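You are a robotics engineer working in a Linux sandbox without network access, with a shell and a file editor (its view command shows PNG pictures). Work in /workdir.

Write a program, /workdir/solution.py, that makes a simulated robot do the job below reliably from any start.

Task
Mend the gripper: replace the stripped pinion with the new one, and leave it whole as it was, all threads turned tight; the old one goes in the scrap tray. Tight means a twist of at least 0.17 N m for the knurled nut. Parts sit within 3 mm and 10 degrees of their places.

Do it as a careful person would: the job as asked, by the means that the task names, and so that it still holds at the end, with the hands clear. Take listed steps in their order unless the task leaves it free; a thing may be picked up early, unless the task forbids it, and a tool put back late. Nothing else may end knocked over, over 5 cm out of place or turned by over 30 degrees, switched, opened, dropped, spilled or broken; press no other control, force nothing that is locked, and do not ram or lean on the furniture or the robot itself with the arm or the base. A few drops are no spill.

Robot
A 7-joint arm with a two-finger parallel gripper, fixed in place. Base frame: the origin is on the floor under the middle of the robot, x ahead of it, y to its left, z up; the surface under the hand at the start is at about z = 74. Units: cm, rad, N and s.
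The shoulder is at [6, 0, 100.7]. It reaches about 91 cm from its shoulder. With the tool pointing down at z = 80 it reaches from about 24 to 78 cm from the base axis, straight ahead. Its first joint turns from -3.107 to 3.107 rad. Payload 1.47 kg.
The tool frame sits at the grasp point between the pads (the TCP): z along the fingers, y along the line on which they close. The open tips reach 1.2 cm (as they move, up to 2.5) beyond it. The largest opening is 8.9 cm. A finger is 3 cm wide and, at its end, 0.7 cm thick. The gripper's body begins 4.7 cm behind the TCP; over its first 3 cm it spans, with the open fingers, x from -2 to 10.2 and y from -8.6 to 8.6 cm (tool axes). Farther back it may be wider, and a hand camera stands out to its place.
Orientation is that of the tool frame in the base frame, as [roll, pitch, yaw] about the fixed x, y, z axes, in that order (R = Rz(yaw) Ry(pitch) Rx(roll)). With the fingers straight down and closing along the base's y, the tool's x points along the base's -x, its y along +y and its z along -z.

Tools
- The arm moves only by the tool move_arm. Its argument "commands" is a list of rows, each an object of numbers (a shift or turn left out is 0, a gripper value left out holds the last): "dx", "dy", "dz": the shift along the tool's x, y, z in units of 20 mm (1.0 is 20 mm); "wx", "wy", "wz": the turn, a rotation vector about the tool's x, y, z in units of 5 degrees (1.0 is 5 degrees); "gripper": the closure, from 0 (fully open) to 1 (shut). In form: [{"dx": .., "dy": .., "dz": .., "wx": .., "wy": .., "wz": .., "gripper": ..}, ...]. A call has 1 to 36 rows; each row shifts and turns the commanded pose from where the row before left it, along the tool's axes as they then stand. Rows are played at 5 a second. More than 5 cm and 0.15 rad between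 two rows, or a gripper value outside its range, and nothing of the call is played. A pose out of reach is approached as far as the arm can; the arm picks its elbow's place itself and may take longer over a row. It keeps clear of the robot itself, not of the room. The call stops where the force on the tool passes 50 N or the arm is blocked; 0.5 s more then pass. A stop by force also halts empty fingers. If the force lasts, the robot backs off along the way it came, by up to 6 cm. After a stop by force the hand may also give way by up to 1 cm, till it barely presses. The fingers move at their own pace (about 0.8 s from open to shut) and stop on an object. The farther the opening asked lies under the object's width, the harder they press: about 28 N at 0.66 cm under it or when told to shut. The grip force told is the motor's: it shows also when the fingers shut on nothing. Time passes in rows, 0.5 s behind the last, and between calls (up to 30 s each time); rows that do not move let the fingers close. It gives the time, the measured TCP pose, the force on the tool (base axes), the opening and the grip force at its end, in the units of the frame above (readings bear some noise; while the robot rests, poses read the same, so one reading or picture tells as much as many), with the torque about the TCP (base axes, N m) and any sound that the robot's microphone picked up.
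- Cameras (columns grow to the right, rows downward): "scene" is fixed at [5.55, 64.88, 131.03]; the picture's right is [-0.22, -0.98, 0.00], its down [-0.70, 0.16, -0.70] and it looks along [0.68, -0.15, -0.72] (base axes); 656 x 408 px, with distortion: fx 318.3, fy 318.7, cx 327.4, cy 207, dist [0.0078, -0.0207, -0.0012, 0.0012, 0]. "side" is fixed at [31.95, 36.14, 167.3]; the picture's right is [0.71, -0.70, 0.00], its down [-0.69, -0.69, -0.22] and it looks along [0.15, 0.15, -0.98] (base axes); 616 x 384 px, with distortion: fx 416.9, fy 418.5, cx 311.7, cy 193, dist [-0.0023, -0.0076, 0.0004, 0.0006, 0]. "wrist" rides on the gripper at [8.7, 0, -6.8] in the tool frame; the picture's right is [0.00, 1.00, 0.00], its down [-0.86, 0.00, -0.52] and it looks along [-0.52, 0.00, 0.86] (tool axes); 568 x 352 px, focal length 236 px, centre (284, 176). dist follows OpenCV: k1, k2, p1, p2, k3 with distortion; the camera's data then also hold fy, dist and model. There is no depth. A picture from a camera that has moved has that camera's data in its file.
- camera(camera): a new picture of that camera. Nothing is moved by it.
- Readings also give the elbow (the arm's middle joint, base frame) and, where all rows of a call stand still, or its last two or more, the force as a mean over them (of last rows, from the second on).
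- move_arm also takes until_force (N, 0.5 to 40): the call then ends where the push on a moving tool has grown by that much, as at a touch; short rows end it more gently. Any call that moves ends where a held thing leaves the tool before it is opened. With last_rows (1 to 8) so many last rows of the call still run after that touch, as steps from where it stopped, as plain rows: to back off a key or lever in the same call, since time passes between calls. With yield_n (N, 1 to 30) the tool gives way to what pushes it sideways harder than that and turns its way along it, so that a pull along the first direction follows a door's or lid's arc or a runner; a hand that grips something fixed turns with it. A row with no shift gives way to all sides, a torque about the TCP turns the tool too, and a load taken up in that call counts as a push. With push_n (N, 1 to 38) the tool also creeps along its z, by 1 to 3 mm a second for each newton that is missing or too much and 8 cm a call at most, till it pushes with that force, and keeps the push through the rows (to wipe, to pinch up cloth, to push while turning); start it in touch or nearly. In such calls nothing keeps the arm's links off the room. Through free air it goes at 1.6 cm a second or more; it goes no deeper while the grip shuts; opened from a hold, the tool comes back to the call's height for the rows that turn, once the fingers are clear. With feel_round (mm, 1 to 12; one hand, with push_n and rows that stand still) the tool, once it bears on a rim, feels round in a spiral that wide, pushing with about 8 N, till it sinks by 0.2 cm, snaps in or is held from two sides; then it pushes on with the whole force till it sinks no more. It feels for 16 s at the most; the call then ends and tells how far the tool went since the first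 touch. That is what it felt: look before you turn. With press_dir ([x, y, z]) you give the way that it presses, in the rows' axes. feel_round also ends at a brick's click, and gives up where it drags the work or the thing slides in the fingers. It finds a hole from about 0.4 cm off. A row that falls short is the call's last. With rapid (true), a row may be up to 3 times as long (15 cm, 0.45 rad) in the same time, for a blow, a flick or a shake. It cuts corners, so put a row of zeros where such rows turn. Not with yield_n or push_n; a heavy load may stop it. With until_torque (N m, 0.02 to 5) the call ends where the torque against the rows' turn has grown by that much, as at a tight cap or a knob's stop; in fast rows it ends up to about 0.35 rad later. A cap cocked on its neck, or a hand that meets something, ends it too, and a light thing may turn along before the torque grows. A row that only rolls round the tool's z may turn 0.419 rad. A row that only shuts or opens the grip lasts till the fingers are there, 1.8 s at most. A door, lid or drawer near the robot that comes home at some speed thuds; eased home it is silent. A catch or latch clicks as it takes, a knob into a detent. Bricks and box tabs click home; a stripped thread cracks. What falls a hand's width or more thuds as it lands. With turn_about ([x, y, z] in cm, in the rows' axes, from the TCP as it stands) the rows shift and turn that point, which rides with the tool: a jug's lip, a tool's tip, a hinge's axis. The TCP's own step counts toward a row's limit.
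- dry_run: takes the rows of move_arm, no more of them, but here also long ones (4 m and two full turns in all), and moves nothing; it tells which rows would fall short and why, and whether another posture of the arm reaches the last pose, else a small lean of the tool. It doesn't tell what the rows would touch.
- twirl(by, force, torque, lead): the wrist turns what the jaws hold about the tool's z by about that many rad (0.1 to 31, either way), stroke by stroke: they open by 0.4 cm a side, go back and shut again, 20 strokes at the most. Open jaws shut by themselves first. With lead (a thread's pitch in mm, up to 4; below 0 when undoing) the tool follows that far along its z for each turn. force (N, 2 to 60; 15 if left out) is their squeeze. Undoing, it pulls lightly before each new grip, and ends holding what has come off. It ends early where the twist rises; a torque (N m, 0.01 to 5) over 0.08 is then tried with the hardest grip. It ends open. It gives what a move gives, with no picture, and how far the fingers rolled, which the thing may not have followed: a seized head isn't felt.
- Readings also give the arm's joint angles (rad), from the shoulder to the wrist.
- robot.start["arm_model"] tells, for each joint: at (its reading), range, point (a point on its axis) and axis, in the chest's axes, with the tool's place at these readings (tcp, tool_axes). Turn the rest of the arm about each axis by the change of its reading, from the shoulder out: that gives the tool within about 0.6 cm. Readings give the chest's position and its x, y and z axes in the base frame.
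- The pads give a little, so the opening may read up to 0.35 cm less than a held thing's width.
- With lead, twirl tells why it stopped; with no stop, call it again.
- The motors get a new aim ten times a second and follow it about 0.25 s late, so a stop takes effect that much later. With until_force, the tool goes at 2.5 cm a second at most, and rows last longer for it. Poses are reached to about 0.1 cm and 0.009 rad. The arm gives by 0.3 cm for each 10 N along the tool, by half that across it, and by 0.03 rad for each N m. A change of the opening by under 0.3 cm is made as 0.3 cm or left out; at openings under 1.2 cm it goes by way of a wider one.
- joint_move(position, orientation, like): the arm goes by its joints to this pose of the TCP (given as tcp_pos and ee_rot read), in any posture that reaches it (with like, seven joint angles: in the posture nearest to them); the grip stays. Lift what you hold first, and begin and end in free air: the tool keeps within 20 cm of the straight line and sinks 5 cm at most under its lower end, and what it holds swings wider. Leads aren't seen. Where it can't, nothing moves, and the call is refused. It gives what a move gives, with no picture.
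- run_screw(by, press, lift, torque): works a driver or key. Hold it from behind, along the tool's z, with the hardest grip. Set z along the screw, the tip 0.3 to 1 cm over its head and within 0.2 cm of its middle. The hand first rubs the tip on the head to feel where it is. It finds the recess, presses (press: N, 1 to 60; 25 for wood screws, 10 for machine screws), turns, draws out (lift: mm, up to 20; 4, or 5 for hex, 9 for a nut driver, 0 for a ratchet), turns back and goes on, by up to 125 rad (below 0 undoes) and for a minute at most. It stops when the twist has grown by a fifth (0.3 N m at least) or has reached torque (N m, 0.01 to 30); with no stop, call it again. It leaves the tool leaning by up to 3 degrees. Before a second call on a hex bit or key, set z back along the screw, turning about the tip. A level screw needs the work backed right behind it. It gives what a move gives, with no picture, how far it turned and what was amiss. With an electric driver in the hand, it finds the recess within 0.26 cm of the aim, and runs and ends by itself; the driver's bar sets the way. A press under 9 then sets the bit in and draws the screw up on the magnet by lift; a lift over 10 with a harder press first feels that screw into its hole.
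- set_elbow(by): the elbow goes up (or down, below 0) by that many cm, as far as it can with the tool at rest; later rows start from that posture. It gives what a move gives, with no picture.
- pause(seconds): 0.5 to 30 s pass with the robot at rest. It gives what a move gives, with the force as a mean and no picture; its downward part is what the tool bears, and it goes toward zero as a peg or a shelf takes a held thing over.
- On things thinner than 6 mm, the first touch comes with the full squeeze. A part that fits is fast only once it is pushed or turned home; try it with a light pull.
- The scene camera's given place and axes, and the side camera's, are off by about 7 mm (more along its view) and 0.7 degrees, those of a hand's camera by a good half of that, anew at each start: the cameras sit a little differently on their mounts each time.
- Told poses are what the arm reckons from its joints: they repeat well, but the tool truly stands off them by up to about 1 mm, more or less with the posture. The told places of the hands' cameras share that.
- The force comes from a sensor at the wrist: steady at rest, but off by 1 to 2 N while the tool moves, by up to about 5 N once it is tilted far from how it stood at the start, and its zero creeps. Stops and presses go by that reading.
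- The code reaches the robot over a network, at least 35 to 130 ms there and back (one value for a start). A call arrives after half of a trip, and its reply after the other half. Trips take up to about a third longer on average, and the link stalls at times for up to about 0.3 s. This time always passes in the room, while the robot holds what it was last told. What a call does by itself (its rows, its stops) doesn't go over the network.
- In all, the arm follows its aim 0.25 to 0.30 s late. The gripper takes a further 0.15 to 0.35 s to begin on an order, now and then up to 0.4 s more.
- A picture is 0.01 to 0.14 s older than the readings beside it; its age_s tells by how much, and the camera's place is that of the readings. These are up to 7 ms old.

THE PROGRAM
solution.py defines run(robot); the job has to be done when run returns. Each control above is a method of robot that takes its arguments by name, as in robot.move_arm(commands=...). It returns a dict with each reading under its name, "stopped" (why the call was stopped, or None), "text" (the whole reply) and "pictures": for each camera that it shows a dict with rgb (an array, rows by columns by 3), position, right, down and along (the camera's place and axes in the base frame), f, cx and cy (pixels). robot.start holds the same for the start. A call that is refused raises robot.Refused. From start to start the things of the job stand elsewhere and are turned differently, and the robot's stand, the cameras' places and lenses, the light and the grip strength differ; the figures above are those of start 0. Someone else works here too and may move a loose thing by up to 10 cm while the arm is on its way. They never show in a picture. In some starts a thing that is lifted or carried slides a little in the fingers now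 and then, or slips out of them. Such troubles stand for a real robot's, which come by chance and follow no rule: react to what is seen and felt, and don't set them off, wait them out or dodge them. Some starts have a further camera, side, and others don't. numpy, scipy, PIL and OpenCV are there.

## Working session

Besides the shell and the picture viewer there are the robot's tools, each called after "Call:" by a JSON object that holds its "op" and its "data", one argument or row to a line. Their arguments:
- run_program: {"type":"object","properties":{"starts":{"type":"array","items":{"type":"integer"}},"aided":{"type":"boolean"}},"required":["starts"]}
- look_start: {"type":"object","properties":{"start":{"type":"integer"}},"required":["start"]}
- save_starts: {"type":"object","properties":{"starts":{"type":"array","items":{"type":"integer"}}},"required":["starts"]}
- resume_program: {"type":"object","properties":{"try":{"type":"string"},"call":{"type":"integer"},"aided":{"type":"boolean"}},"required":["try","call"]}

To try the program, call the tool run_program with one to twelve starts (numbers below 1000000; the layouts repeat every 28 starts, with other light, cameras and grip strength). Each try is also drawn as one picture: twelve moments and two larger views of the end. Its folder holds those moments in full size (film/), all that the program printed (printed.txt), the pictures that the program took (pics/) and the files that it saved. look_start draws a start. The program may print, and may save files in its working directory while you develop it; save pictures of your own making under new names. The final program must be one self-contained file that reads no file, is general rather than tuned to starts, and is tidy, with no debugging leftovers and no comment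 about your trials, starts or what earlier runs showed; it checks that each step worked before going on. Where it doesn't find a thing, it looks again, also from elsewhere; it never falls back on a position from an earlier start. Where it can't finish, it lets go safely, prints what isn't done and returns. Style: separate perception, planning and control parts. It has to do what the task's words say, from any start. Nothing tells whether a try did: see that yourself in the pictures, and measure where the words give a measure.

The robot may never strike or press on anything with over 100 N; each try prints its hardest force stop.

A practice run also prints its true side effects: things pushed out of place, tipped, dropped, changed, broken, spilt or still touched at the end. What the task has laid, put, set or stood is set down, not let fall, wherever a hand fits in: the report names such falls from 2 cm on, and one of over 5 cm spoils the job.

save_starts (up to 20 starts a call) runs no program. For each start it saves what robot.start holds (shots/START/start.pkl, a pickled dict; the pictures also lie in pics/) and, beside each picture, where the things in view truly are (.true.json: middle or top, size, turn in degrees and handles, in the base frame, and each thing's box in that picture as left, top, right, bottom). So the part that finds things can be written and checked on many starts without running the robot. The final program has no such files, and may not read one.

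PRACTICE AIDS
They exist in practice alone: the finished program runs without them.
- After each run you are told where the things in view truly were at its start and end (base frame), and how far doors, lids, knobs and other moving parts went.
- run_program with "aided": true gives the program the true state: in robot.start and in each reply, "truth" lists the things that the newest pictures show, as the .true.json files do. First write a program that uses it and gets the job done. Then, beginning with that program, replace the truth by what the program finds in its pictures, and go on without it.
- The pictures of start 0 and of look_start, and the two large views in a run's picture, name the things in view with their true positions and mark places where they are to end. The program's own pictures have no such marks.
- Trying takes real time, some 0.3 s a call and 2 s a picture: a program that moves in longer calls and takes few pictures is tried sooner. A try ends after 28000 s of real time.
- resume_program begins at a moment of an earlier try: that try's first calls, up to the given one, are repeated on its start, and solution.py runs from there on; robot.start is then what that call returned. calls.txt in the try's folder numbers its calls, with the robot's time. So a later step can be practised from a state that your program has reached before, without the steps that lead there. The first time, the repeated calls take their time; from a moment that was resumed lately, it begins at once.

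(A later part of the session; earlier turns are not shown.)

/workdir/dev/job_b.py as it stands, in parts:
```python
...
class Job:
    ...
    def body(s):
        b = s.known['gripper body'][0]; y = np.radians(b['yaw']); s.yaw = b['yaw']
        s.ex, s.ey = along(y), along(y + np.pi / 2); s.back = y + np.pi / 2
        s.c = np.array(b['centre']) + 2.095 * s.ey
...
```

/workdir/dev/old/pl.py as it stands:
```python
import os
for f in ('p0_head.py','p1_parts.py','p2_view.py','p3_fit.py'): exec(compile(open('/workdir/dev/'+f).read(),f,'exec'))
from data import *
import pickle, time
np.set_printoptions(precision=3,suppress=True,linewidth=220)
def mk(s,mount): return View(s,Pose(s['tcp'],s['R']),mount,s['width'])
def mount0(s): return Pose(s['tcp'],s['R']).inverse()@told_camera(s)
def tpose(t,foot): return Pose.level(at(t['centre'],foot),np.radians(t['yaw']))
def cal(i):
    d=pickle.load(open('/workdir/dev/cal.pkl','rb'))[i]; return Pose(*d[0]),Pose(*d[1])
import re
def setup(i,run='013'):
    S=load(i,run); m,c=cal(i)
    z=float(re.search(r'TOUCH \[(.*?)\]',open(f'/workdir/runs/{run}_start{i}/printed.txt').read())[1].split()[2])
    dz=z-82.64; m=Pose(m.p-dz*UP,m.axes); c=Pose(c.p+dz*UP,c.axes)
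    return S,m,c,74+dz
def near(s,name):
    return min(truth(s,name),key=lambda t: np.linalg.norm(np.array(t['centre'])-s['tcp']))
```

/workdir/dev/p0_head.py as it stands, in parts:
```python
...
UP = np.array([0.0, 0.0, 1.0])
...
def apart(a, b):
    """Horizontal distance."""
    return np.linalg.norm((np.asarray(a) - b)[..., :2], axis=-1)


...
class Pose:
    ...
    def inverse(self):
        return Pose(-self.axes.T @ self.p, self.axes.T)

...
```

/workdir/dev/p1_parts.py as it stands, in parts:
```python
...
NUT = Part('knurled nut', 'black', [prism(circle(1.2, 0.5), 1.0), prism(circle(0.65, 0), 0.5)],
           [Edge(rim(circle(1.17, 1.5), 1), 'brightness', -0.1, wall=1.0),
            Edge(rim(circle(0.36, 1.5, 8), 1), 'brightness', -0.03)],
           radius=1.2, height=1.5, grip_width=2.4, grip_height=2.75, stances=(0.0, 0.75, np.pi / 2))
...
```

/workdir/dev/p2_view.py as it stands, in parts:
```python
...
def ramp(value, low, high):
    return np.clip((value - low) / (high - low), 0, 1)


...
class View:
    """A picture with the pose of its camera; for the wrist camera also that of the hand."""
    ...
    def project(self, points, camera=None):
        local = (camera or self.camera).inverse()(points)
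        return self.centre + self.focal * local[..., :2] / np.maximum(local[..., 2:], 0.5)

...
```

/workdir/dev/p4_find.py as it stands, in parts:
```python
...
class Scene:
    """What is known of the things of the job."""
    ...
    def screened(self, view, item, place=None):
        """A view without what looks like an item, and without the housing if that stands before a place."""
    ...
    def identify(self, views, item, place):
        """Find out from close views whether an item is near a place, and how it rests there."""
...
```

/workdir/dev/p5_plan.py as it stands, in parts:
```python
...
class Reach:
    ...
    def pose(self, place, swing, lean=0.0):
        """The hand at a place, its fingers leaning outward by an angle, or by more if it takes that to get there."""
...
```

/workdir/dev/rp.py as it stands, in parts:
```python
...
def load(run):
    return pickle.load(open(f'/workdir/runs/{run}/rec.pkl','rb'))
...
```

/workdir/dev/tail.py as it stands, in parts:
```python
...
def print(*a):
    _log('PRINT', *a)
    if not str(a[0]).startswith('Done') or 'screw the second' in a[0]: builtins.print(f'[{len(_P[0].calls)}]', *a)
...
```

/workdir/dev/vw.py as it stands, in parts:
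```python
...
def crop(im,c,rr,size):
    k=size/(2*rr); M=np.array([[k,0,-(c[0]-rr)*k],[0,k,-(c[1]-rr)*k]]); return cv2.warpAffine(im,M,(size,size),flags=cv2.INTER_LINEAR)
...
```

```bash
cd /workdir/dev; cat p7_job.py
```

```text
# =============================================================== the job

ATTEMPTS = 5
STROKE = 4.0        # one turn of the wrist on a nut
STROKE_RISE = STROKE / (2 * np.pi) * THREAD_PITCH
TIGHT = 0.25        # N m; a margin over the 0.17 asked for


class Hopeless(Exception):
    """The job cannot be finished."""


def rise_to(arm, height, opening=None):
    if arm.pose.p[2] < height - 0.5 or opening is not None:
        place = at(arm.pose.p, max(height, arm.pose.p[2]))
        straight_up = Pose(place, arm.pose.axes)
        arm.go(straight_up if arm.reach.reaches(straight_up) else arm.reach.pose(place, arm.swing), opening)


def look_round(arm, place, table):
    """Three wide views of a place, each from another side."""
    rise_to(arm, table + OUTLOOK)
    shoulder = arm.reach.shoulder
    distance = np.clip(apart(place, shoulder) - 6, 36, 62)
    above = at(shoulder + distance * along(arm.reach.azimuth(place)), table + OUTLOOK)
    views = []
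    for swing in np.copysign(2.0, arm.swing) * np.array([1, 0, -1]):
        arm.go(arm.reach.pose(above, swing))
        views.append(arm.look())
    return views


class Survey:
    """Finds the gripper, and measures the wrist camera's mount and the table's height on it."""

    def __init__(self, arm):
        self.arm = arm

    def carry_out(self):
        """Returns the scene and the wide views of it."""
        for guess in self._guesses():
            views = look_round(self.arm, guess, TABLE_Z)
            for cover, overlap in find_covers(views, guess, 12)[:1]:
                mount, cover, agreeing = calibrate(views, self.arm.mount, cover)
                if overlap > 0.55 and agreeing > 0.6:
                    self.arm.mount = mount
                    return self._measure(views, cover), views
        raise Hopeless('the gripper was not found')

    def _guesses(self):
        """Where the cover may be: by the first pictures, then by a sweep of the wrist camera."""
        arm, shoulder = self.arm, self.arm.reach.shoulder
        views = [View(picture, arm.pose, arm.mount, arm.opening) if name == 'wrist' else View(picture)
                 for name, picture in arm.robot.start['pictures'].items()]
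        ahead = arm.reach.azimuth(arm.pose.p)
        yield from self._covers_in(views)
        for azimuth in ahead + np.array([0.0, 0.6, -0.6]):
            yield from self._covers_in(look_round(arm, shoulder + 55 * along(azimuth), TABLE_Z))

    def _covers_in(self, views):
        shoulder = self.arm.reach.shoulder
        found = sorted((f for view in views for f in find_covers([view], shoulder, 85)), key=lambda f: -f[1])
        return [pose.p for pose, _ in found if 30 < apart(pose.p, shoulder) < 80][:3]

    def _measure(self, wide_views, cover):
        arm = self.arm
        views, side = list(wide_views), np.sign(arm.swing)
        for swing, height in ((2, 18), (0, 18), (-2, 18), (-2, CARRY), (-0.7, CARRY), (0.7, CARRY), (2, CARRY)):
            arm.go(arm.reach.pose(at(cover.p, TABLE_Z + height), side * swing))
            views.append(arm.look())
        mount, cover, agreeing = calibrate(views, arm.mount, cover)
        if agreeing < 0.6:
            raise Hopeless('the cover could not be measured')
        if abs(wrap(cover.yaw + np.pi / 2 - arm.reach.azimuth(cover.p))) > np.pi / 2:
            cover = cover.turned(np.pi)
        error = (self._touch(cover) - cover(PINION_SEAT)[2] - OLD_PINION.height) * UP
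        arm.mount = mount.shifted(error)
        for view in wide_views:
            view.camera = view.hand @ arm.mount
        return Scene(TABLE_Z + error[2], cover.shifted(error))

    def _touch(self, cover):
        """The height of the hub that stands out of the cover."""
        arm = self.arm
        arm.grip(0)
        arm.go(Pose(at(cover.p, TABLE_Z + CARRY - 1), cover.turned(np.pi / 2).axes), guard=6)
        if not arm.probe(-3, 3):
            raise Hopeless('the gripper was not felt where it was seen')
        height = arm.pose.p[2] - finger_reach(0.0)
        rise_to(arm, TABLE_Z + CARRY)
        return height


class Handler:
    """Finds, takes, carries and sets down the loose parts."""

    def __init__(self, arm, scene, views):
        self.arm, self.scene = arm, scene
        self.held = self.grip = self.held_width = None
        for item in (scene.tray, scene.new_pinion):
            for pose in scene.guesses(views, item)[:1]:
                item.seen_at(pose)
        self.planner = Planner(scene, arm.reach, views)

    # ---- getting about

    def travel(self, target, opening=None):
        """Go over a pose at carrying height; wide turns are made over the body, where there is room."""
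        arm, body = self.arm, self.scene.body.pose.p
        height = max(target.p[2], self.scene.table + CARRY)
        rise_to(arm, self.scene.table + CARRY)
        swing = arm.reach.swing(target)
        if abs(swing - arm.swing) > 0.6 or arm.pose.p[2] > height + 5:
            if apart(arm.pose.p, body) > 7:
                arm.go(arm.reach.pose(at(body, arm.pose.p[2]), arm.swing))
            if apart(target.p, body) > 7:
                arm.go(arm.reach.pose(at(body, height), swing))
        arm.go(Pose(at(target.p, height), target.axes), opening)
        self.check_held()

    def look(self):
        view = self.arm.look()
        return self.past_held(view) if self.held else view

    def past_held(self, view):
        return view.without(view.covered(self.held.part.solids, view.hand @ self.grip))

    def stays(self, item, tolerance):
        """Look whether an item is still where it was."""
        before = item.pose.p
        return self.scene.track(self.look(), item) and apart(item.pose.p, before) < tolerance

    def search(self, item):
        """Look for a lost item: close to where it was last, then from high up round the body and beside it."""
        arm, scene = self.arm, self.scene
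        print(f'Looking for the {item.part.name}.')
        rise_to(arm, scene.table + CARRY)
        if not self.held:
            arm.grip(WIDEST)
        if item.part.stances and self._inspect(item, item.pose.p):
            return
        body = scene.body.pose.p
        aside = 22 * along(arm.reach.azimuth(body) + np.pi / 2)
        for place in (item.pose.p, body, body + aside, body - aside):
            self.travel(arm.reach.pose(body, arm.swing))
            for guess in scene.guesses(look_round(arm, place, scene.table), item)[:3]:
                if not item.part.stances:
                    item.seen_at(guess)
                if not item.part.stances or self._inspect(item, guess.p):
                    return
        raise Hopeless(f'the {item.part.name} was not found')

    def _inspect(self, item, place):
        """Look closely round a place; if the item is off to one side, look at it again there."""
        for _ in range(2):
            views = []
            for hand in self.planner.viewpoints(item, place)[::1 if self.arm.swing > 0 else -1]:
                self.travel(hand)
                views.append(self.look())
            if not self.scene.identify(views, item, place):
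                return False
            if apart(item.pose.p, place) < 5:
                break
            place = item.pose.p
        return True

    def home_in(self, item, plan, hover, tolerance, opening=None):
        """Bring the hand just over the pose that a plan gives for an item, following the item if it is moved."""
        for _ in range(ATTEMPTS):
            if item.lost:
                self.search(item)
            relative = item.pose.inverse() @ plan()
            self.travel(item.pose @ relative, opening and self.planner.opening_for(item))
            if self.stays(item, 1.0):
                self.arm.go((item.pose @ relative).shifted(hover * UP), guard=8)
                if self.stays(item, tolerance):
                    return item.pose @ relative
        raise Setback(f'the {item.part.name} could not be followed')

    # ---- taking and leaving

    def reach_round(self, item, swing=None):
        """Put the open fingers round an item."""
        for _ in range(ATTEMPTS):
            hand = self.home_in(item, lambda: self.planner.grasp(item, swing), HOVER, 0.3, opening=True)
            self.arm.settle(hand.shifted(HOVER * UP))
            self.arm.go(hand, guard=6)
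            if self.stays(item, 0.3):
                return
        raise Setback(f'the {item.part.name} did not stay between the fingers')

    def pick(self, item):
        arm = self.arm
        self.reach_round(item)
        grip = arm.pose.inverse() @ item.pose
        arm.grip(0)
        if arm.opening < 1.0 or item.upright and abs(arm.opening - item.part.grip_width) > 0.4:
            item.lost = True
            raise Setback(f'the fingers missed the {item.part.name}')
        self.hold(item, grip.shifted([0, -grip(item.part.middle)[1], 0]))
        if arm.probe(2.5, 8):
            self.check_held()
            self.let_go()
            item.lost = True
            raise Setback(f'the {item.part.name} is caught on something')

    def hold(self, item, grip):
        self.held, self.grip, self.held_width = item, grip, self.arm.opening

    def check_held(self):
        item = self.held
        if item:
            item.pose = self.arm.pose @ self.grip
            if abs(self.arm.opening - self.held_width) > 0.6:
                self.held, item.lost = None, True
                raise Setback(f'the {item.part.name} slipped out of the fingers')

    def check_grip(self, view):
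        """Measure how the held item sits in the fingers."""
        pose, sound = find_held(view, self.held.part, view.hand @ self.grip)
        if not sound:
            raise Setback(f'the {self.held.part.name} has shifted in the fingers')
        self.grip = view.hand.inverse() @ pose

    def let_go(self):
        self.arm.grip(self.held_width + 1.6)
        self.held = None

    def set_down(self, hand, level):
        """Lower the held item until it touches, let go, and see where it stands."""
        arm, item = self.arm, self.held
        arm.go(hand.shifted(2 * UP), guard=6)
        touched = arm.probe(-3, 3)
        self.check_held()
        if not touched:
            raise Setback(f'nothing was felt under the {item.part.name}')
        self.let_go()
        tumbles = not item.upright
        item.pose = Pose.level(at(item.pose.p, level), item.pose.yaw)
        arm.go(arm.pose.shifted(4 * UP), guard=8)
        if tumbles or not self.stays(item, 1.0):
            self.search(item)

    def park(self, item):
        """Set the held item down on the mat."""
        hand = self.planner.parking(item, self.grip)
        self.travel(hand)
        self.set_down(hand, self.scene.table)

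    def recover(self):
        """After a setback, get the hand out of the way with whatever it still holds."""
        try:
            self.check_held()
        except Setback as setback:
            print(f'Also, {setback}.')
        if not self.held:
            self.arm.grip(min(max(self.arm.opening + 1.6, 3.2), WIDEST))
        rise_to(self.arm, self.scene.table + CARRY)


class Repair:
    """The steps of the repair."""

    def __init__(self, arm):
        scene, views = Survey(arm).carry_out()
        self.arm, self.scene = arm, scene
        self.handler = Handler(arm, scene, views)
        self.planner = self.handler.planner

    def steps(self):
        scene, park = self.scene, self.handler.park
        return [('take off the first nut', scene.nuts[0], park),
                ('take off the second nut', scene.nuts[1], park),
                ('take off the cover', scene.cover, park),
                ('put the stripped pinion in the scrap tray', scene.old_pinion, self.scrap),
                ('fit the new pinion', scene.new_pinion, self.fit_pinion),
                ('put the cover back', scene.cover, self.fit_cover),
                ('screw the first nut tight', scene.nuts[0], self.fit_nut),
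                ('screw the second nut tight', scene.nuts[1], self.fit_nut)]

    def move(self, item, put):
        """Take an item and put it somewhere; after a setback, start again with a fresh grip."""
        for _ in range(ATTEMPTS):
            try:
                if self.handler.held:
                    self.handler.park(item)
                    item.lost = True
                self.take(item)
                return put(item)
            except Setback as setback:
                print(f'Trying again: {setback}.')
                self.handler.recover()
        raise Hopeless(f'too many setbacks with the {item.part.name}')

    def take(self, item):
        """Get an item into the hand, upright; one that lies or is far off is first stood up close by."""
        handler = self.handler
        for _ in range(ATTEMPTS):
            if item.lost:
                handler.search(item)
            if self.scene.stud_under(item) is None:
                handler.pick(item)
            else:
                self.unscrew(item)
            if handler.grip.lean < 0.04:
                return
            handler.park(item)
        raise Setback(f'the {item.part.name} would not stand up')

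    def unscrew(self, nut):
        arm = self.arm
        left = self.scene.stud_under(nut)[2] + THREAD_LENGTH - nut.pose.p[2]
        self.handler.reach_round(nut, swing=-STROKE / 2)
        for _ in range(16):
            if arm.twist(STROKE) or abs(arm.opening - NUT.grip_width) > 0.4:
                break
            left -= STROKE_RISE
            if left < 0 and arm.comes_free():
                return self.handler.hold(nut, Pose.level(-NUT.grip_height * UP))
            arm.wind_back(-STROKE, NUT.grip_width + 1, STROKE_RISE if left > 0 else 0.0)
        nut.lost = True
        raise Setback('the nut did not come off')

    def scrap(self, pinion):
        handler, scene = self.handler, self.scene
        hand = handler.home_in(scene.tray, lambda: self.planner.scrapping(pinion, handler.grip), TRAY.height, 1.0)
        handler.set_down(hand, scene.table + TRAY_FLOOR)
        if not scene.track(handler.look(), scene.tray):
            handler.search(scene.tray)
        if not scene.over(scene.tray, pinion.pose(pinion.part.middle), -1.0):
            raise Setback('the stripped pinion is not in the tray')

    def fit_pinion(self, pinion):
        self.fit(pinion, self.scene.body, PINION_SEAT, depth=1.7)

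    def fit_cover(self, cover):
        self.fit(cover, self.scene.body, ZERO, depth=1.9)

    def fit_nut(self, nut):
        seat = NUT_SEATS[self.scene.nuts.index(nut)]
        self.fit(nut, self.scene.cover, seat + THREAD_LENGTH * UP, depth=STUD_LENGTH - THREAD_LENGTH)
        self.tighten(nut)
        self.confirm(nut, self.scene.cover, seat, tolerance=0.2)

    def fit(self, item, base, seat, depth):
        """Lower the held item to a seat on the body or the cover; it slides on over a depth."""
        arm, handler = self.arm, self.handler
        target = self.aim(item, base, seat)
        hand = self.planner.fitting(item, handler.grip, target)
        arm.go(hand.shifted((depth + 0.6) * UP), guard=6)
        arm.settle(hand.shifted((depth + 0.6) * UP))
        arm.probe(-(depth + 1.1), 4)
        for remedy in (arm.feel_for_hole, lambda: arm.rock(0.2), None):
            handler.check_held()
            if item.pose.p[2] < target.p[2] + 0.3:
                break
            if not remedy:
                raise Setback(f'the {item.part.name} did not go in')
            remedy()
        handler.let_go()
        self.confirm(item, base, seat, tolerance=0.25)

    def aim(self, item, base, seat):
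        """Carry the held item over a seat, and measure both."""
        handler = self.handler
        for _ in range(ATTEMPTS):
            if base.lost:
                handler.search(base)
            before = base.pose.p
            handler.travel(self.planner.fitting(item, handler.grip, base.pose @ Pose.level(seat)))
            view = self.arm.look()
            handler.check_grip(view)
            view = handler.past_held(view)
            if self.scene.track(view, base) and apart(base.pose.p, before) < 1.0:
                self.scene.body.pose = base.pose
                target = base.pose @ Pose.level(seat)
                return find_stud(view, target) if item.part is NUT else target
        raise Setback(f'the {base.part.name} could not be followed')

    def confirm(self, item, base, seat, tolerance):
        """Look from above whether an item sits on its seat; seen aslant, one that is too high seems aside."""
        handler, scene = self.handler, self.scene
        handler.travel(Pose(base.pose(seat), base.pose.turned(np.pi / 2).axes))
        view = handler.look()
        if item is not scene.cover:
            scene.track(view, base)
        item.pose = base.pose @ Pose.level(seat)
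        if not scene.track(view, item) or apart(item.pose.p, base.pose(seat)) > tolerance + (item is scene.cover):
            item.lost = True
            raise Setback(f'the {item.part.name} does not sit on its seat')

    def tighten(self, nut):
        arm = self.arm
        self.handler.reach_round(nut, swing=STROKE / 2)
        for _ in range(int(THREAD_LENGTH / STROKE_RISE) - 1):
            if arm.twist(-STROKE, torque=0.08):
                break
            arm.wind_back(STROKE, NUT.grip_width + 1, -STROKE_RISE)
        if not arm.twirl_tight(TIGHT):
            nut.lost = True
            raise Setback('the nut did not come tight')

    def withdraw(self):
        """Set down what is still held, and take the hand away."""
        handler = self.handler
        handler.recover()
        if handler.held:
            handler.park(handler.held)
        handler.travel(self.arm.reach.pose(self.scene.body.pose.p, self.arm.swing))
        rise_to(self.arm, self.scene.table + 22, WIDEST)


def run(robot):
    arm = Arm(robot)
    try:
        repair = Repair(arm)
    except (Hopeless, Setback) as trouble:
        print(f'Nothing is done: {trouble}.')
        return
    steps = repair.steps()
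    try:
        while steps:
            repair.move(*steps[0][1:])
            print(f'Done: {steps.pop(0)[0]}.')
    except (Hopeless, Setback) as trouble:
        print(f'Giving up: {trouble}. Not done: {"; ".join(step[0] for step in steps)}.')
    try:
        repair.withdraw()
    except (Hopeless, Setback) as trouble:
        print(f'The hand could not be taken clear: {trouble}.')
```

```bash
cd /workdir/dev; cat tail.py x2.py pl.py rp.py vw.py lg.py redo.py ed.py; ls . v1 ../runs | head -150
```

```text
# ---- development only
import pickle, traceback, time, builtins
np.set_printoptions(precision=2, suppress=True, linewidth=250)
_LOG = []; _P = [None]
def _log(*a): _LOG.append(f'[{len(_P[0].calls)} {_P[0].clock:.0f}] ' + ' '.join(str(x) for x in a))
def print(*a):
    _log('PRINT', *a)
    if not str(a[0]).startswith('Done') or 'screw the second' in a[0]: builtins.print(f'[{len(_P[0].calls)}]', *a)
def _ps(p): return f'{p.p} yaw {np.degrees(p.yaw):.1f} lean {np.degrees(p.lean):.1f}'
_NAMES = {'new pinion': 'pinion', 'cover': 'gripper cover'}
def _tru(part, pose):
    L = [t for t in _P[0].truth or [] if t['name'] == _NAMES.get(part.name, part.name) and 'centre' in t]
    if not L or part is BODY: return ''
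    c = pose(part.height / 2 * UP); t = min(L, key=lambda t: np.linalg.norm(t['centre'] - c))
    return f"| true-est {t['centre'] - c} yaw {t['yaw']} tilt {t['tilt']}"
class _Proxy:
    def __init__(s, robot): s._r = robot; s.start = robot.start; s.Refused = robot.Refused; s.calls = []; s.clock = 0; s.truth = None
    def __getattr__(s, name):
        def call(**kw):
            r = getattr(s._r, name)(**kw); s.calls.append((name, kw, r)); s.clock = r.get('clock', s.clock); s.truth = r.get('truth', s.truth)
            if name != 'camera':
                o = {k: v for k, v in kw.items() if k != 'commands'}
                _log('   ', name, len(kw.get('commands', [])), o or '', r['tcp_pos'], 'q7', r['joint angles'][6], 'F', r['contact_force'], 'T', r['torque'][2], 'w', r['gripper_width'], r.get('fingers rolled', ''), (r['stopped'] or '')[:60], 'SHORT' if 'short' in r['text'] else '', [l for l in r['text'].split('\n') if 'sound' in l or 'hear' in l] or '')
            return r
        return call
def _hook(owner, name, say):
    f = getattr(owner, name) if owner else globals()[name]
    def g(*a, **k):
        r = f(*a, **k); say(r, *a, **k); return r
    setattr(owner, name, g) if owner else globals().__setitem__(name, g)
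_Q = []
_hook(None, 'fit_edges', lambda r, *a, **k: _Q.append(f'e{r[1]:.2f}'))
_hook(None, 'fit_shape', lambda r, *a, **k: _Q.append(f's{r[1]:.2f}'))
def _q(): s = ' '.join(_Q[-14:]); _Q.clear(); return s
_hook(Scene, 'track', lambda r, s, v, it: _log('track', it.part.name, r, _ps(it.pose), _q(), _tru(it.part, it.pose)))
_hook(Scene, 'identify', lambda r, s, v, it, g: _log('identify', it.part.name, r, 'place', g, _ps(it.pose), _q(), _tru(it.part, it.pose)))
_hook(Scene, 'guesses', lambda r, s, v, it: _log('guesses', it.part.name, [g.p for g in r], _q(), _tru(it.part, r[0] if r else it.pose)))
_hook(None, 'find_held', lambda r, v, part, p: _log('held', part.name, r[1], 'd', v.hand.axes.T @ (r[0].p - p.p), _ps(r[0]), _q(), _tru(part, r[0])))
_hook(None, 'calibrate', lambda r, *a: _log('calibrate', r[0].p, _ps(r[1]), round(r[2], 2)))
_hook(Survey, '_touch', lambda r, *a: _log('touch', r))
_hook(Arm, 'feel_for_hole', lambda r, *a: print('felt'))
_hook(Arm, 'rock', lambda r, *a: print('rocked'))
def _settled(r, a, t):
    _log('settled', 'tip err (hand axes)', np.round(a.pose.axes.T @ (t(-3 * UP) - a.pose(-3 * UP)), 3).tolist(), 'target foot', np.round(t(-3 * UP), 3).tolist(), 'yaw', round(float(t.yaw), 4))
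_hook(Arm, 'settle', _settled)
_hook(Handler, 'let_go', lambda r, h: None)
_let_go = Handler.let_go
def _lg(h):
    _log('letgo', h.held.part.name, 'foot', np.round(h.arm.pose(-3 * UP), 3).tolist(), 'yaw', round(float(h.arm.pose.yaw), 4)); _let_go(h)
Handler.let_go = _lg
_IDS = []
_ident = Scene.identify
def _id(s, views, item, place):
    cams = [(i, c[2]) for i, c in enumerate(_P[0].calls) if c[0] == 'camera'][-len(views):]
    names = {n: getattr(s, n) for n in ('body', 'cover', 'old_pinion', 'new_pinion', 'tray')} | {'n0': s.nuts[0], 'n1': s.nuts[1]}
    m = views[0].hand.inverse() @ views[0].camera
    _IDS.append(dict(call=len(_P[0].calls), shots=[(r['pictures']['wrist'], v.hand.p, v.hand.axes, _P[0].calls[i - 1][2]['gripper_width']) for (i, r), v in zip(cams, views)], mount=(m.p, m.axes), table=s.table,
                     things={n: (t.pose.p, t.pose.axes, t.lost) for n, t in names.items()}, item=[n for n, t in names.items() if t is item][0], place=place,
                     truth=[t for i, r in cams for t in r.get('truth', []) if t['name'] == _NAMES.get(item.part.name, item.part.name)]))
    return _ident(s, views, item, place)
Scene.identify = _id
_run = run
def run(robot):
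    p = _P[0] = _Proxy(robot)
    try: _run(p)
    except Exception: print(traceback.format_exc()[-900:])
    finally:
        pickle.dump((p.start, p.calls), open('rec.pkl', 'wb')); pickle.dump(_IDS, open('ids.pkl', 'wb')); open('log.txt', 'w').write('\n'.join(_LOG) + '\n')

# ---- forced drops (development only)
_D = dict(rng=None, h=None, count=None, only=None, p=0.85)
_hinit = Handler.__init__
def _hi(s, *a): _hinit(s, *a); _D['h'] = s; _D['rng'] = np.random.default_rng(int(abs(s.scene.body.pose.p[0]) * 1e4) + SALT)
Handler.__init__ = _hi
_move = Repair.move
def _mv(s, item, put):
    rng = _D['rng']; _D['count'] = int(rng.integers(0, 4)) if rng.random() < _D['p'] else None
    _move(s, item, put); _D['count'] = None
Repair.move = _mv
_play0 = Arm._play
def _pl(s, rows, **o):
    h = _D['h']
    if h and h.held and _D['count'] is not None and len(rows) > 1 and 'push_n' not in o:
        _D['count'] -= 1
        if _D['count'] < 0:
            rng = _D['rng']; _D['count'] = None; k = int(rng.integers(len(rows) // 2, len(rows))) + 1
            _play0(s, rows[:k], **o)
            big = s.pose.p[2] > 84.5 and not h.held.part.oblong
            t = rng.normal(0, 0.17 if big else 0.025, 3).clip(-0.24, 0.24); w = s.opening
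            _play0(s, [row(turn=t / 3)] * 3 + [closure(w + 1.2), row(), row()] + [row(turn=-t / 3)] * 3 + [row(1.5 * UP), row(), closure(0)])
            L = [(x['centre'], x['tilt']) for x in s.robot.camera(camera='wrist').get('truth', []) if x['name'] == _NAMES.get(h.held.part.name, h.held.part.name)]
            _log('DROP', h.held.part.name, 'from', s.pose.p, 'body-local', [(h.scene.body.pose.inverse()(c).round(1).tolist(), t) for c, t in L])
            return 'forced drop'
    return _play0(s, rows, **o)
Arm._play = _pl
_print0 = print
def print(*a):
    if a[0].startswith(('Looking', 'Also', 'felt')) or 'forced' in a[0] or 'slipped' in a[0]: _log('PRINT', *a)
    else: _print0(*a)
SALT = 0
import os
PARTS=('p0_head.py','p1_parts.py','p2_view.py','p3_fit.py','p4_find.py','p5_plan.py','p6_ctl.py','p7_job.py')
for f in PARTS: exec(compile(open('/workdir/dev/'+f).read(),f,'exec'))
from data import *
import pickle, time
np.set_printoptions(precision=3,suppress=True,linewidth=220)
def mk(s,mount): return View(s,Pose(s['tcp'],s['R']@TURNED_OVER),mount,s['width'])
def mount0(s): return Pose(s['tcp'],s['R']@TURNED_OVER).inverse()@told_camera(s)
def tpose(t,foot): return Pose.level(at(t['centre'],foot),np.radians(t['yaw']))
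def cal(i):
    d=pickle.load(open('/workdir/dev/cal.pkl','rb'))[i]; return Pose(*d[0]),Pose(*d[1])
import re
def setup(i,run='013'):
    S=load(i,run); m,c=cal(i)
    z=float(re.search(r'TOUCH \[(.*?)\]',open(f'/workdir/runs/{run}_start{i}/printed.txt').read())[1].split()[2])
    dz=z-82.64; m=Pose(m.p+dz*UP,m.axes); c=Pose(c.p+dz*UP,c.axes)
    return S,m,c,74+dz
def near(s,name):
    return min(truth(s,name),key=lambda t: np.linalg.norm(np.array(t['centre'])-s['tcp']))
def show(v,edges,pose,size=450,reach=1.5,margin=14):
    pts=np.vstack([e.segments[:,0] for e in edges]); px=v.project(pose(pts)); c=(px.min(0)+px.max(0))/2; r=int((px.max(0)-px.min(0)).max()/2+margin); k=size/(2*r)
    M=np.array([[k,0,-(c[0]-r)*k],[0,k,-(c[1]-r)*k]]); im=cv2.warpAffine(np.clip(v.rgb*1.3,0,255).astype(np.uint8),M,(size,size),flags=cv2.INTER_CUBIC)
    f=lambda q: tuple(np.rint(M@[*q,1]).astype(int).tolist())
    for e in edges:
        for q in v.project(pose(e.segments[:,0])): cv2.circle(im,f(q),1,(255,0,0) if v.sees(q) else (120,120,120),-1)
        mm=EdgeMatch(v,e,pose,reach)
        for q,er in zip(mm.found,mm.errors(pose)): cv2.circle(im,f(q),2,(0,255,0) if abs(er)<1 else (255,255,0),-1)
    return im
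from pl import *
import pickle
def load(run):
    return pickle.load(open(f'/workdir/runs/{run}/rec.pkl','rb'))
class Fake:
    class Refused(Exception): pass
    def __init__(s, start, calls): s.start=start; s.calls=calls; s.i=0
    def __getattr__(s, name):
        def call(**kw):
            n,k,r=s.calls[s.i]; s.i+=1
            assert n==name,(s.i,n,name)
            return r
        return call
def views_of(run, idx, mount=None):
    start,calls=load(run); arm=Arm(Fake(start,calls)); out=[]
    if mount is not None: arm.mount=mount
    for i,(n,k,r) in enumerate(calls):
        if n!='camera': arm._note(r)
        elif i+1 in idx: out.append(View(r['pictures']['wrist'],arm.pose,arm.mount,arm.opening))
    return out
from rp import *
import sys
def scene_of(run_):
    st,calls=load(run_); arm=Arm(Fake(st,calls)); scene,views=Survey(arm).carry_out(); return arm,scene,calls
def crop(im,c,rr,size):
    k=size/(2*rr); M=np.array([[k,0,-(c[0]-rr)*k],[0,k,-(c[1]-rr)*k]]); return cv2.warpAffine(im,M,(size,size),flags=cv2.INTER_LINEAR)
if __name__=='__main__':
    tiles=[]
    for spec in sys.argv[1:]:
        run_,name,idx=spec.split(':'); arm,scene,calls=scene_of(run_); idx=[int(i) for i in idx.split(',')]
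        item={'nut':scene.nuts[0],'pin':scene.new_pinion,'old':scene.old_pinion,'cov':scene.cover}[name]; tn={'nut':'knurled nut','pin':'pinion','old':'stripped pinion','cov':'gripper cover'}[name]
        scene.nuts[1].lost=True
        for i in idx:
            while calls[i-1][0]!='camera': i+=1
            v=views_of(run_,[i],arm.mount)[0]; T=[t for t in calls[i-1][2]['truth'] if t['name']==tn]
            t=min(T,key=lambda t: apart(t['centre'],v.hand.p)-t['tilt']*0.05); c=v.project(np.array(t['centre'])); v=scene.screened(v,item,np.array(t['centre']))
            m=np.dstack([v.maps[item.part.colour]*255]*3); m[v.hidden]=m[v.hidden]*0.5+[0,0,110]
            rr=55 if name!='cov' else 170
            tiles.append(np.vstack([crop(np.clip((v.rgb/255)**0.7*255,0,255).astype(np.uint8),c,rr,220),crop(m.astype(np.uint8),c,rr,220)])); cv2.putText(tiles[-1],f'{run_[9:]}:{i}',(3,14),0,0.5,(255,255,0))
    tiles+=[tiles[0]*0]*(-len(tiles)%7)
    cv2.imwrite('/tmp/a.png',np.vstack([np.hstack(tiles[i:i+7]) for i in range(0,len(tiles),7)])[...,::-1])
import sys,re
run,a,b=sys.argv[1],int(sys.argv[2]),int(sys.argv[3]); mv=len(sys.argv)>4
for l in open(f'/workdir/runs/{run}/log.txt'):
    m=re.match(r'\[(\d+) \d+\] +(\S+)',l)
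    if not m or not a<=int(m[1])<=b: continue
    if m[2] in('settled',): continue
    if m[2] in('move_arm','twirl') and not (mv or 'stopped' in l or 'SHORT' in l): continue
    l=re.sub(r'\s+',' ',l).replace('knurled ','').replace("{'until_force': ",'{').replace('stopped in row','stop').replace(': the force on the tool changed by as much a','')
    l=re.sub(r'^\[(\d+) \d+\]',r'\1',l); l=re.sub(r'(?<=[se])0\.','',l); l=re.sub(r' yaw \S+','',l)
    print(l[:210])
# replay a run through the built solution to regenerate its dev files
import sys,os,pickle,builtins,io,contextlib
from rp import Fake
for r in sys.argv[1:]:
    os.makedirs('/tmp/redo',exist_ok=True); os.chdir('/tmp/redo'); st,calls=pickle.load(open(f'/workdir/runs/{r}/rec.pkl','rb')); g={'__name__':'__main__'}
    exec(compile(open('/workdir/solution.py').read(),'s','exec'),g); f=Fake(st,calls)
    with contextlib.redirect_stdout(io.StringIO()): g['run'](f)
    print(r,f.i,len(calls),len(g['_IDS'])); os.system(f'cp ids.pkl /workdir/runs/{r}/')
def sub(f, old, new):
    s=open('/workdir/dev/'+f).read(); assert s.count(old)==1,(f,s.count(old),old[:60]); open('/workdir/dev/'+f,'w').write(s.replace(old,new))
def between(f, a, b, new):
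    s=open('/workdir/dev/'+f).read(); i=s.index(a); j=s.index(b,i) if b else len(s); open('/workdir/dev/'+f,'w').write(s[:i]+new+s[j:])
.:
build.sh
cal.pkl
ctl_a.py
ctl_b.py
data.py
e1.py
e2.py
e3.py
e4.py
e5.py
e6.py
e7.py
e8.py
e9.py
ed.py
ins.py
job_a.py
job_b.py
lg.py
lib0.py
lib1.py
mont.py
nuts.pkl
old
p0_head.py
p1_parts.py
p2_view.py
p3_fit.py
p4_find.py
p5_plan.py
p6_ctl.py
p7_job.py
pl.py
qs.py
redo.py
rp.py
sheet.py
t1.py
t10.py
t11.py
t12.py
t13.py
t2.py
t3.py
t4.py
t5.py
t6.py
t7.py
t8.py
t9.py
tail.py
u1.py
u10.py
u2.py
u3.py
u4.py
u5.py
u6.py
u7.py
u8.py
u9.py
v1
vw.py
x1.py
x2.py

../runs:
003_start0
004_start0
005_start0
006_start0
007_start0
008_start0
009_start0
010_start0
011_start1
011_start2
012_start0
013_start1
013_start10
013_start11
013_start12
013_start27
013_start3
013_start4
013_start5
013_start6
013_start7
013_start8
013_start9
014_start13
014_start14
015_start13
015_start14
016_start0
016_start15
016_start16
016_start17
016_start18
016_start19
016_start2
016_start20
016_start21
016_start22
016_start23
016_start24
017_start1
017_start10
017_start11
017_start15
017_start25
017_start26
017_start27
017_start3
017_start4
017_start7
017_start8
017_start9
018_start0
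018_start13
018_start17
018_start19
018_start20
018_start21
018_start23
018_start4

v1:
p0_head.py
p1_parts.py
p2_view.py
p3_fit.py
p4_find.py
p5_plan.py
p6_ctl.py
p7_job.py
```

```bash
cd /workdir/dev; cat > idt.py <<'EOF'
from rp import *
import glob, sys
def cases(pattern='018_*'):
    out=[]
    for f in sorted(glob.glob(f'/workdir/runs/{pattern}/ids.pkl')):
        for c in pickle.load(open(f,'rb')): c['run']=f.split('/')[-2]; out.append(c)
    return out
def build(c):
    mount=Pose(*c['mount']); views=[View(p,Pose(hp,ha),mount,w) for p,hp,ha,w in c['shots']]
    sc=Scene(c['table'],Pose(*c['things']['body'][:2]))
    names={n:getattr(sc,n) for n in ('body','cover','old_pinion','new_pinion','tray')}|{'n0':sc.nuts[0],'n1':sc.nuts[1]}
    for n,t in names.items(): t.pose=Pose(*c['things'][n][:2]); t.lost=c['things'][n][2]
    return sc,names[c['item']],views
def true_of(c,sc,item):
    T=[t for t in c['truth'] if 'centre' in t]
    if item.part is NUT:
        twin=[n for n in sc.nuts if n is not item][0]
        T=[t for t in T if twin.lost or np.linalg.norm(t['centre']-twin.pose(0.75*UP))>1.0]
    return min(T,key=lambda t: apart(t['centre'],c['place'])) if T else None
def one(kc):
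    k,c=kc; sc,item,views=build(c); t=true_of(c,sc,item); t0=time.time()
    r=sc.identify(views,item,c['place']); dt=time.time()-t0
    s=f"{k:2d} {c['run'][4:]}:{c['call']} {c['item']:10s} {dt:4.1f}s {str(r):5s}"
    if t is not None:
        s+=f" true local {np.round(sc.body.pose.inverse()(t['centre']),1)} off {apart(t['centre'],c['place']):.1f} tilt {t['tilt']}"
        if r:
            P=item.pose(item.part.points); mid=(P.min(0)+P.max(0))/2
            s+=f" | lean {np.degrees(item.pose.lean):.0f} err {np.round(t['centre']-mid,2)} low {P[:,2].min()-sc.table:.2f}"
    elif r: s+=f' FALSE {item.pose.p}'
    return s
if __name__=='__main__':
    from multiprocessing import Pool
    C=list(enumerate(cases(sys.argv[1]))); sel=[int(a) for a in sys.argv[2:]]
    if sel: C=[C[i] for i in sel]
    cv2.setNumThreads(1)
    with Pool(2) as p:
        for s in p.imap(one,C): print(s,flush=True)
EOF
OMP_NUM_THREADS=1 OPENBLAS_NUM_THREADS=1 python3 idt.py '018_*'; python3 -c "
from idt import *
c=cases()[0]; print(c['truth'][0])"
```

```text
 0 start0:76 n0          0.5s True  true local [-13.7  -2.1  -3.6] off 0.0 tilt 0 | lean 0 err [ 0.02  0.02 -0.04] low 0.00
 1 start0:138 n1          0.6s False true local [-34.5  10.9  -3.1] off 30.9 tilt 90
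 2 start13:113 n1          1.7s False true local [-16.4 -35.  -77. ] off 37.6 tilt 90
 3 start13:150 n1          0.0s False true local [-16.4 -35.  -77. ] off 39.0 tilt 90
 4 start13:156 n1          1.1s False true local [-16.4 -35.  -77. ] off 34.8 tilt 90
 5 start13:166 n1          1.2s False true local [-16.4 -35.  -77. ] off 34.7 tilt 90
 6 start13:186 n1          0.4s False true local [-16.4 -35.  -77. ] off 45.0 tilt 90
 7 start13:196 n1          1.0s False true local [-16.4 -35.  -77. ] off 41.3 tilt 90
 8 start13:202 n1          0.9s False true local [-16.4 -35.  -77. ] off 40.7 tilt 90
 9 start17:70 n0          0.7s True  true local [-11.6  -3.7  -3.6] off 5.0 tilt 180 | lean 180 err [ 0.02 -0.04 -0.16] low 0.07
10 start19:69 n0          0.6s True  true local [ 3.1  6.4 -3.6] off 5.7 tilt 0 | lean 0 err [-0.03 -0.05 -0.05] low 0.00
11 start19:79 n0          0.6s True  true local [ 3.1  6.4 -3.6] off 0.1 tilt 0 | lean 0 err [-0.04  0.01 -0.05] low 0.00
12 start19:148 n1          0.6s True  true local [-13.3   0.3  -3.6] off 0.1 tilt 0 | lean 0 err [-0.05 -0.02 -0.05] low 0.00
13 start19:200 cover       0.5s True  true local [ 0.  -0.   0.9] off 0.0 tilt 0 | lean 0 err [-0.02 -0.03  0.  ] low 4.28
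14 start19:242 old_pinion  1.2s True  true local [ 2.9 -0.1  0.6] off 2.9 tilt 91 | lean 94 err [ 0.19 -0.4  -0.15] low 3.34
15 start19:313 new_pinion  1.2s True  true local [-3.   0.   0.2] off 3.0 tilt 114 | lean 115 err [-0.17 -0.03 -0.41] low 3.18
16 start20:75 n0          0.6s True  true local [ 4.1  6.8 -3.6] off 3.8 tilt 180 | lean 180 err [ 0.    0.01 -0.16] low 0.12
17 start21:68 n0          0.7s True  true local [3.8 0.9 1.6] off 1.5 tilt 90 | lean 93 err [-0.2   0.22  0.06] low 4.66
18 start23:64 n0          0.7s True  true local [ 2.4 -0.5  1.4] off 0.5 tilt 43 | lean 0 err [-0.03  0.21  0.24] low 4.70
19 start23:84 n0          0.7s True  true local [ 2.4 -0.5  1.4] off 0.1 tilt 43 | lean 0 err [-0.03  0.2   0.24] low 4.70
20 start23:104 n0          0.7s True  true local [ 2.4 -0.5  1.4] off 0.1 tilt 43 | lean 0 err [-0.04  0.2   0.24] low 4.70
21 start23:116 n0          0.7s True  true local [ 2.4 -0.5  1.4] off 0.1 tilt 43 | lean 0 err [-0.03  0.22  0.24] low 4.70
22 start23:133 n0          0.7s True  true local [ 2.4 -0.5  1.4] off 0.1 tilt 43 | lean 0 err [-0.02  0.21  0.24] low 4.70
23 start23:153 n0          0.7s True  true local [ 2.4 -0.5  1.4] off 0.1 tilt 43 | lean 0 err [-0.05  0.22  0.24] low 4.70
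24 start23:174 n0          0.7s True  true local [ 2.4 -0.5  1.4] off 0.1 tilt 43 | lean 36 err [-0.06  0.04  0.11] low 4.43
25 start4:116 n1          0.5s True  true local [ 5.  11.1 -3.6] off 0.4 tilt 0 | lean 0 err [-0.03 -0.02 -0.05] low 0.00
26 start4:161 cover       0.5s True  true local [ 0.1 -0.   0.9] off 0.1 tilt 0 | lean 0 err [-0.   -0.05 -0.  ] low 4.29
27 start4:202 old_pinion  1.3s True  true local [-0.  -0.   0.4] off 0.1 tilt 0 | lean 0 err [-0.02  0.01 -0.03] low 3.22
28 start4:249 new_pinion  1.0s True  true local [16.  20.  -2.8] off 0.1 tilt 0 | lean 0 err [-0.   -0.02 -0.  ] low 0.00
29 start4:300 cover       0.5s True  true local [-7.2 10.2 -2.8] off 6.7 tilt 5 | lean 5 err [ 0.06 -0.02  0.26] low 0.00
30 start4:310 cover       0.5s True  true local [-7.2 10.2 -2.8] off 0.1 tilt 5 | lean 5 err [ 0.09 -0.    0.3 ] low -0.05
31 start4:378 n0          0.5s True  true local [ 4.1 -0.7  1.6] off 0.7 tilt 90 | lean 91 err [ 0.2  -0.34  0.03] low 4.66
32 start4:424 n0          0.7s True  true local [-1.4 11.6 -3.1] off 0.7 tilt 90 | lean 90 err [-0.13  0.08  0.13] low -0.14
{'name': 'knurled nut', 'centre': [31.4, 60.6, 79.4], 'size': [2.4, 2.4, 1.5], 'yaw': -42.0, 'tilt': 0, 'foot_top_z': [78.7, 80.2]}
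```

```bash
cd /workdir/dev; cat > t20.py <<'EOF'
from idt import *
from vw import crop
def blk(v):
    red, green, blue = np.moveaxis(v.rgb + 6, 2, 0)
    warm, cool = np.log(red / green), np.log(blue / green)
    greenish = (warm < -0.1) & (warm > -0.4) & (cool < -0.02) & (cool > -0.35) & (green > 50)
    mat_warm, mat_cool, level = -0.21, -0.13, 135.0
    if greenish.mean() > 0.02: mat_warm, mat_cool, level = (np.median(c[greenish]) for c in (warm, cool, green))
    warm, cool = warm - mat_warm, cool - mat_cool
    shade=green/level
    return ramp(shade*(1-2.6*(warm+cool)),0.36,0.24)*ramp((blue-red)/level,0.36,0.22)*ramp(shade,0.7,0.55)
C=cases(); tiles=[]
for k in (0,9,10,16,17,18,31,32):
    c=C[k]; sc,item,views=build(c); t=true_of(c,sc,item); row_=[]
    for v in views:
        p=v.project(np.array(t['centre'])); v=sc.screened(v,item,np.array(t['centre']))
        ms=[]
        for m in (v.maps['black'],blk(v)):
            m=np.dstack([m*255]*3); m[v.hidden]=m[v.hidden]*0.5+[0,0,110]; ms.append(crop(m.astype(np.uint8),p,45,150))
        row_.append(np.hstack([crop(np.clip((v.rgb/255)**0.6*255,0,255).astype(np.uint8),p,45,150)]+ms))
    tiles.append(np.hstack(row_))
cv2.imwrite('/tmp/a.png',np.vstack(tiles)[...,::-1])
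EOF
python3 t20.py
```

```text
(no output)
```

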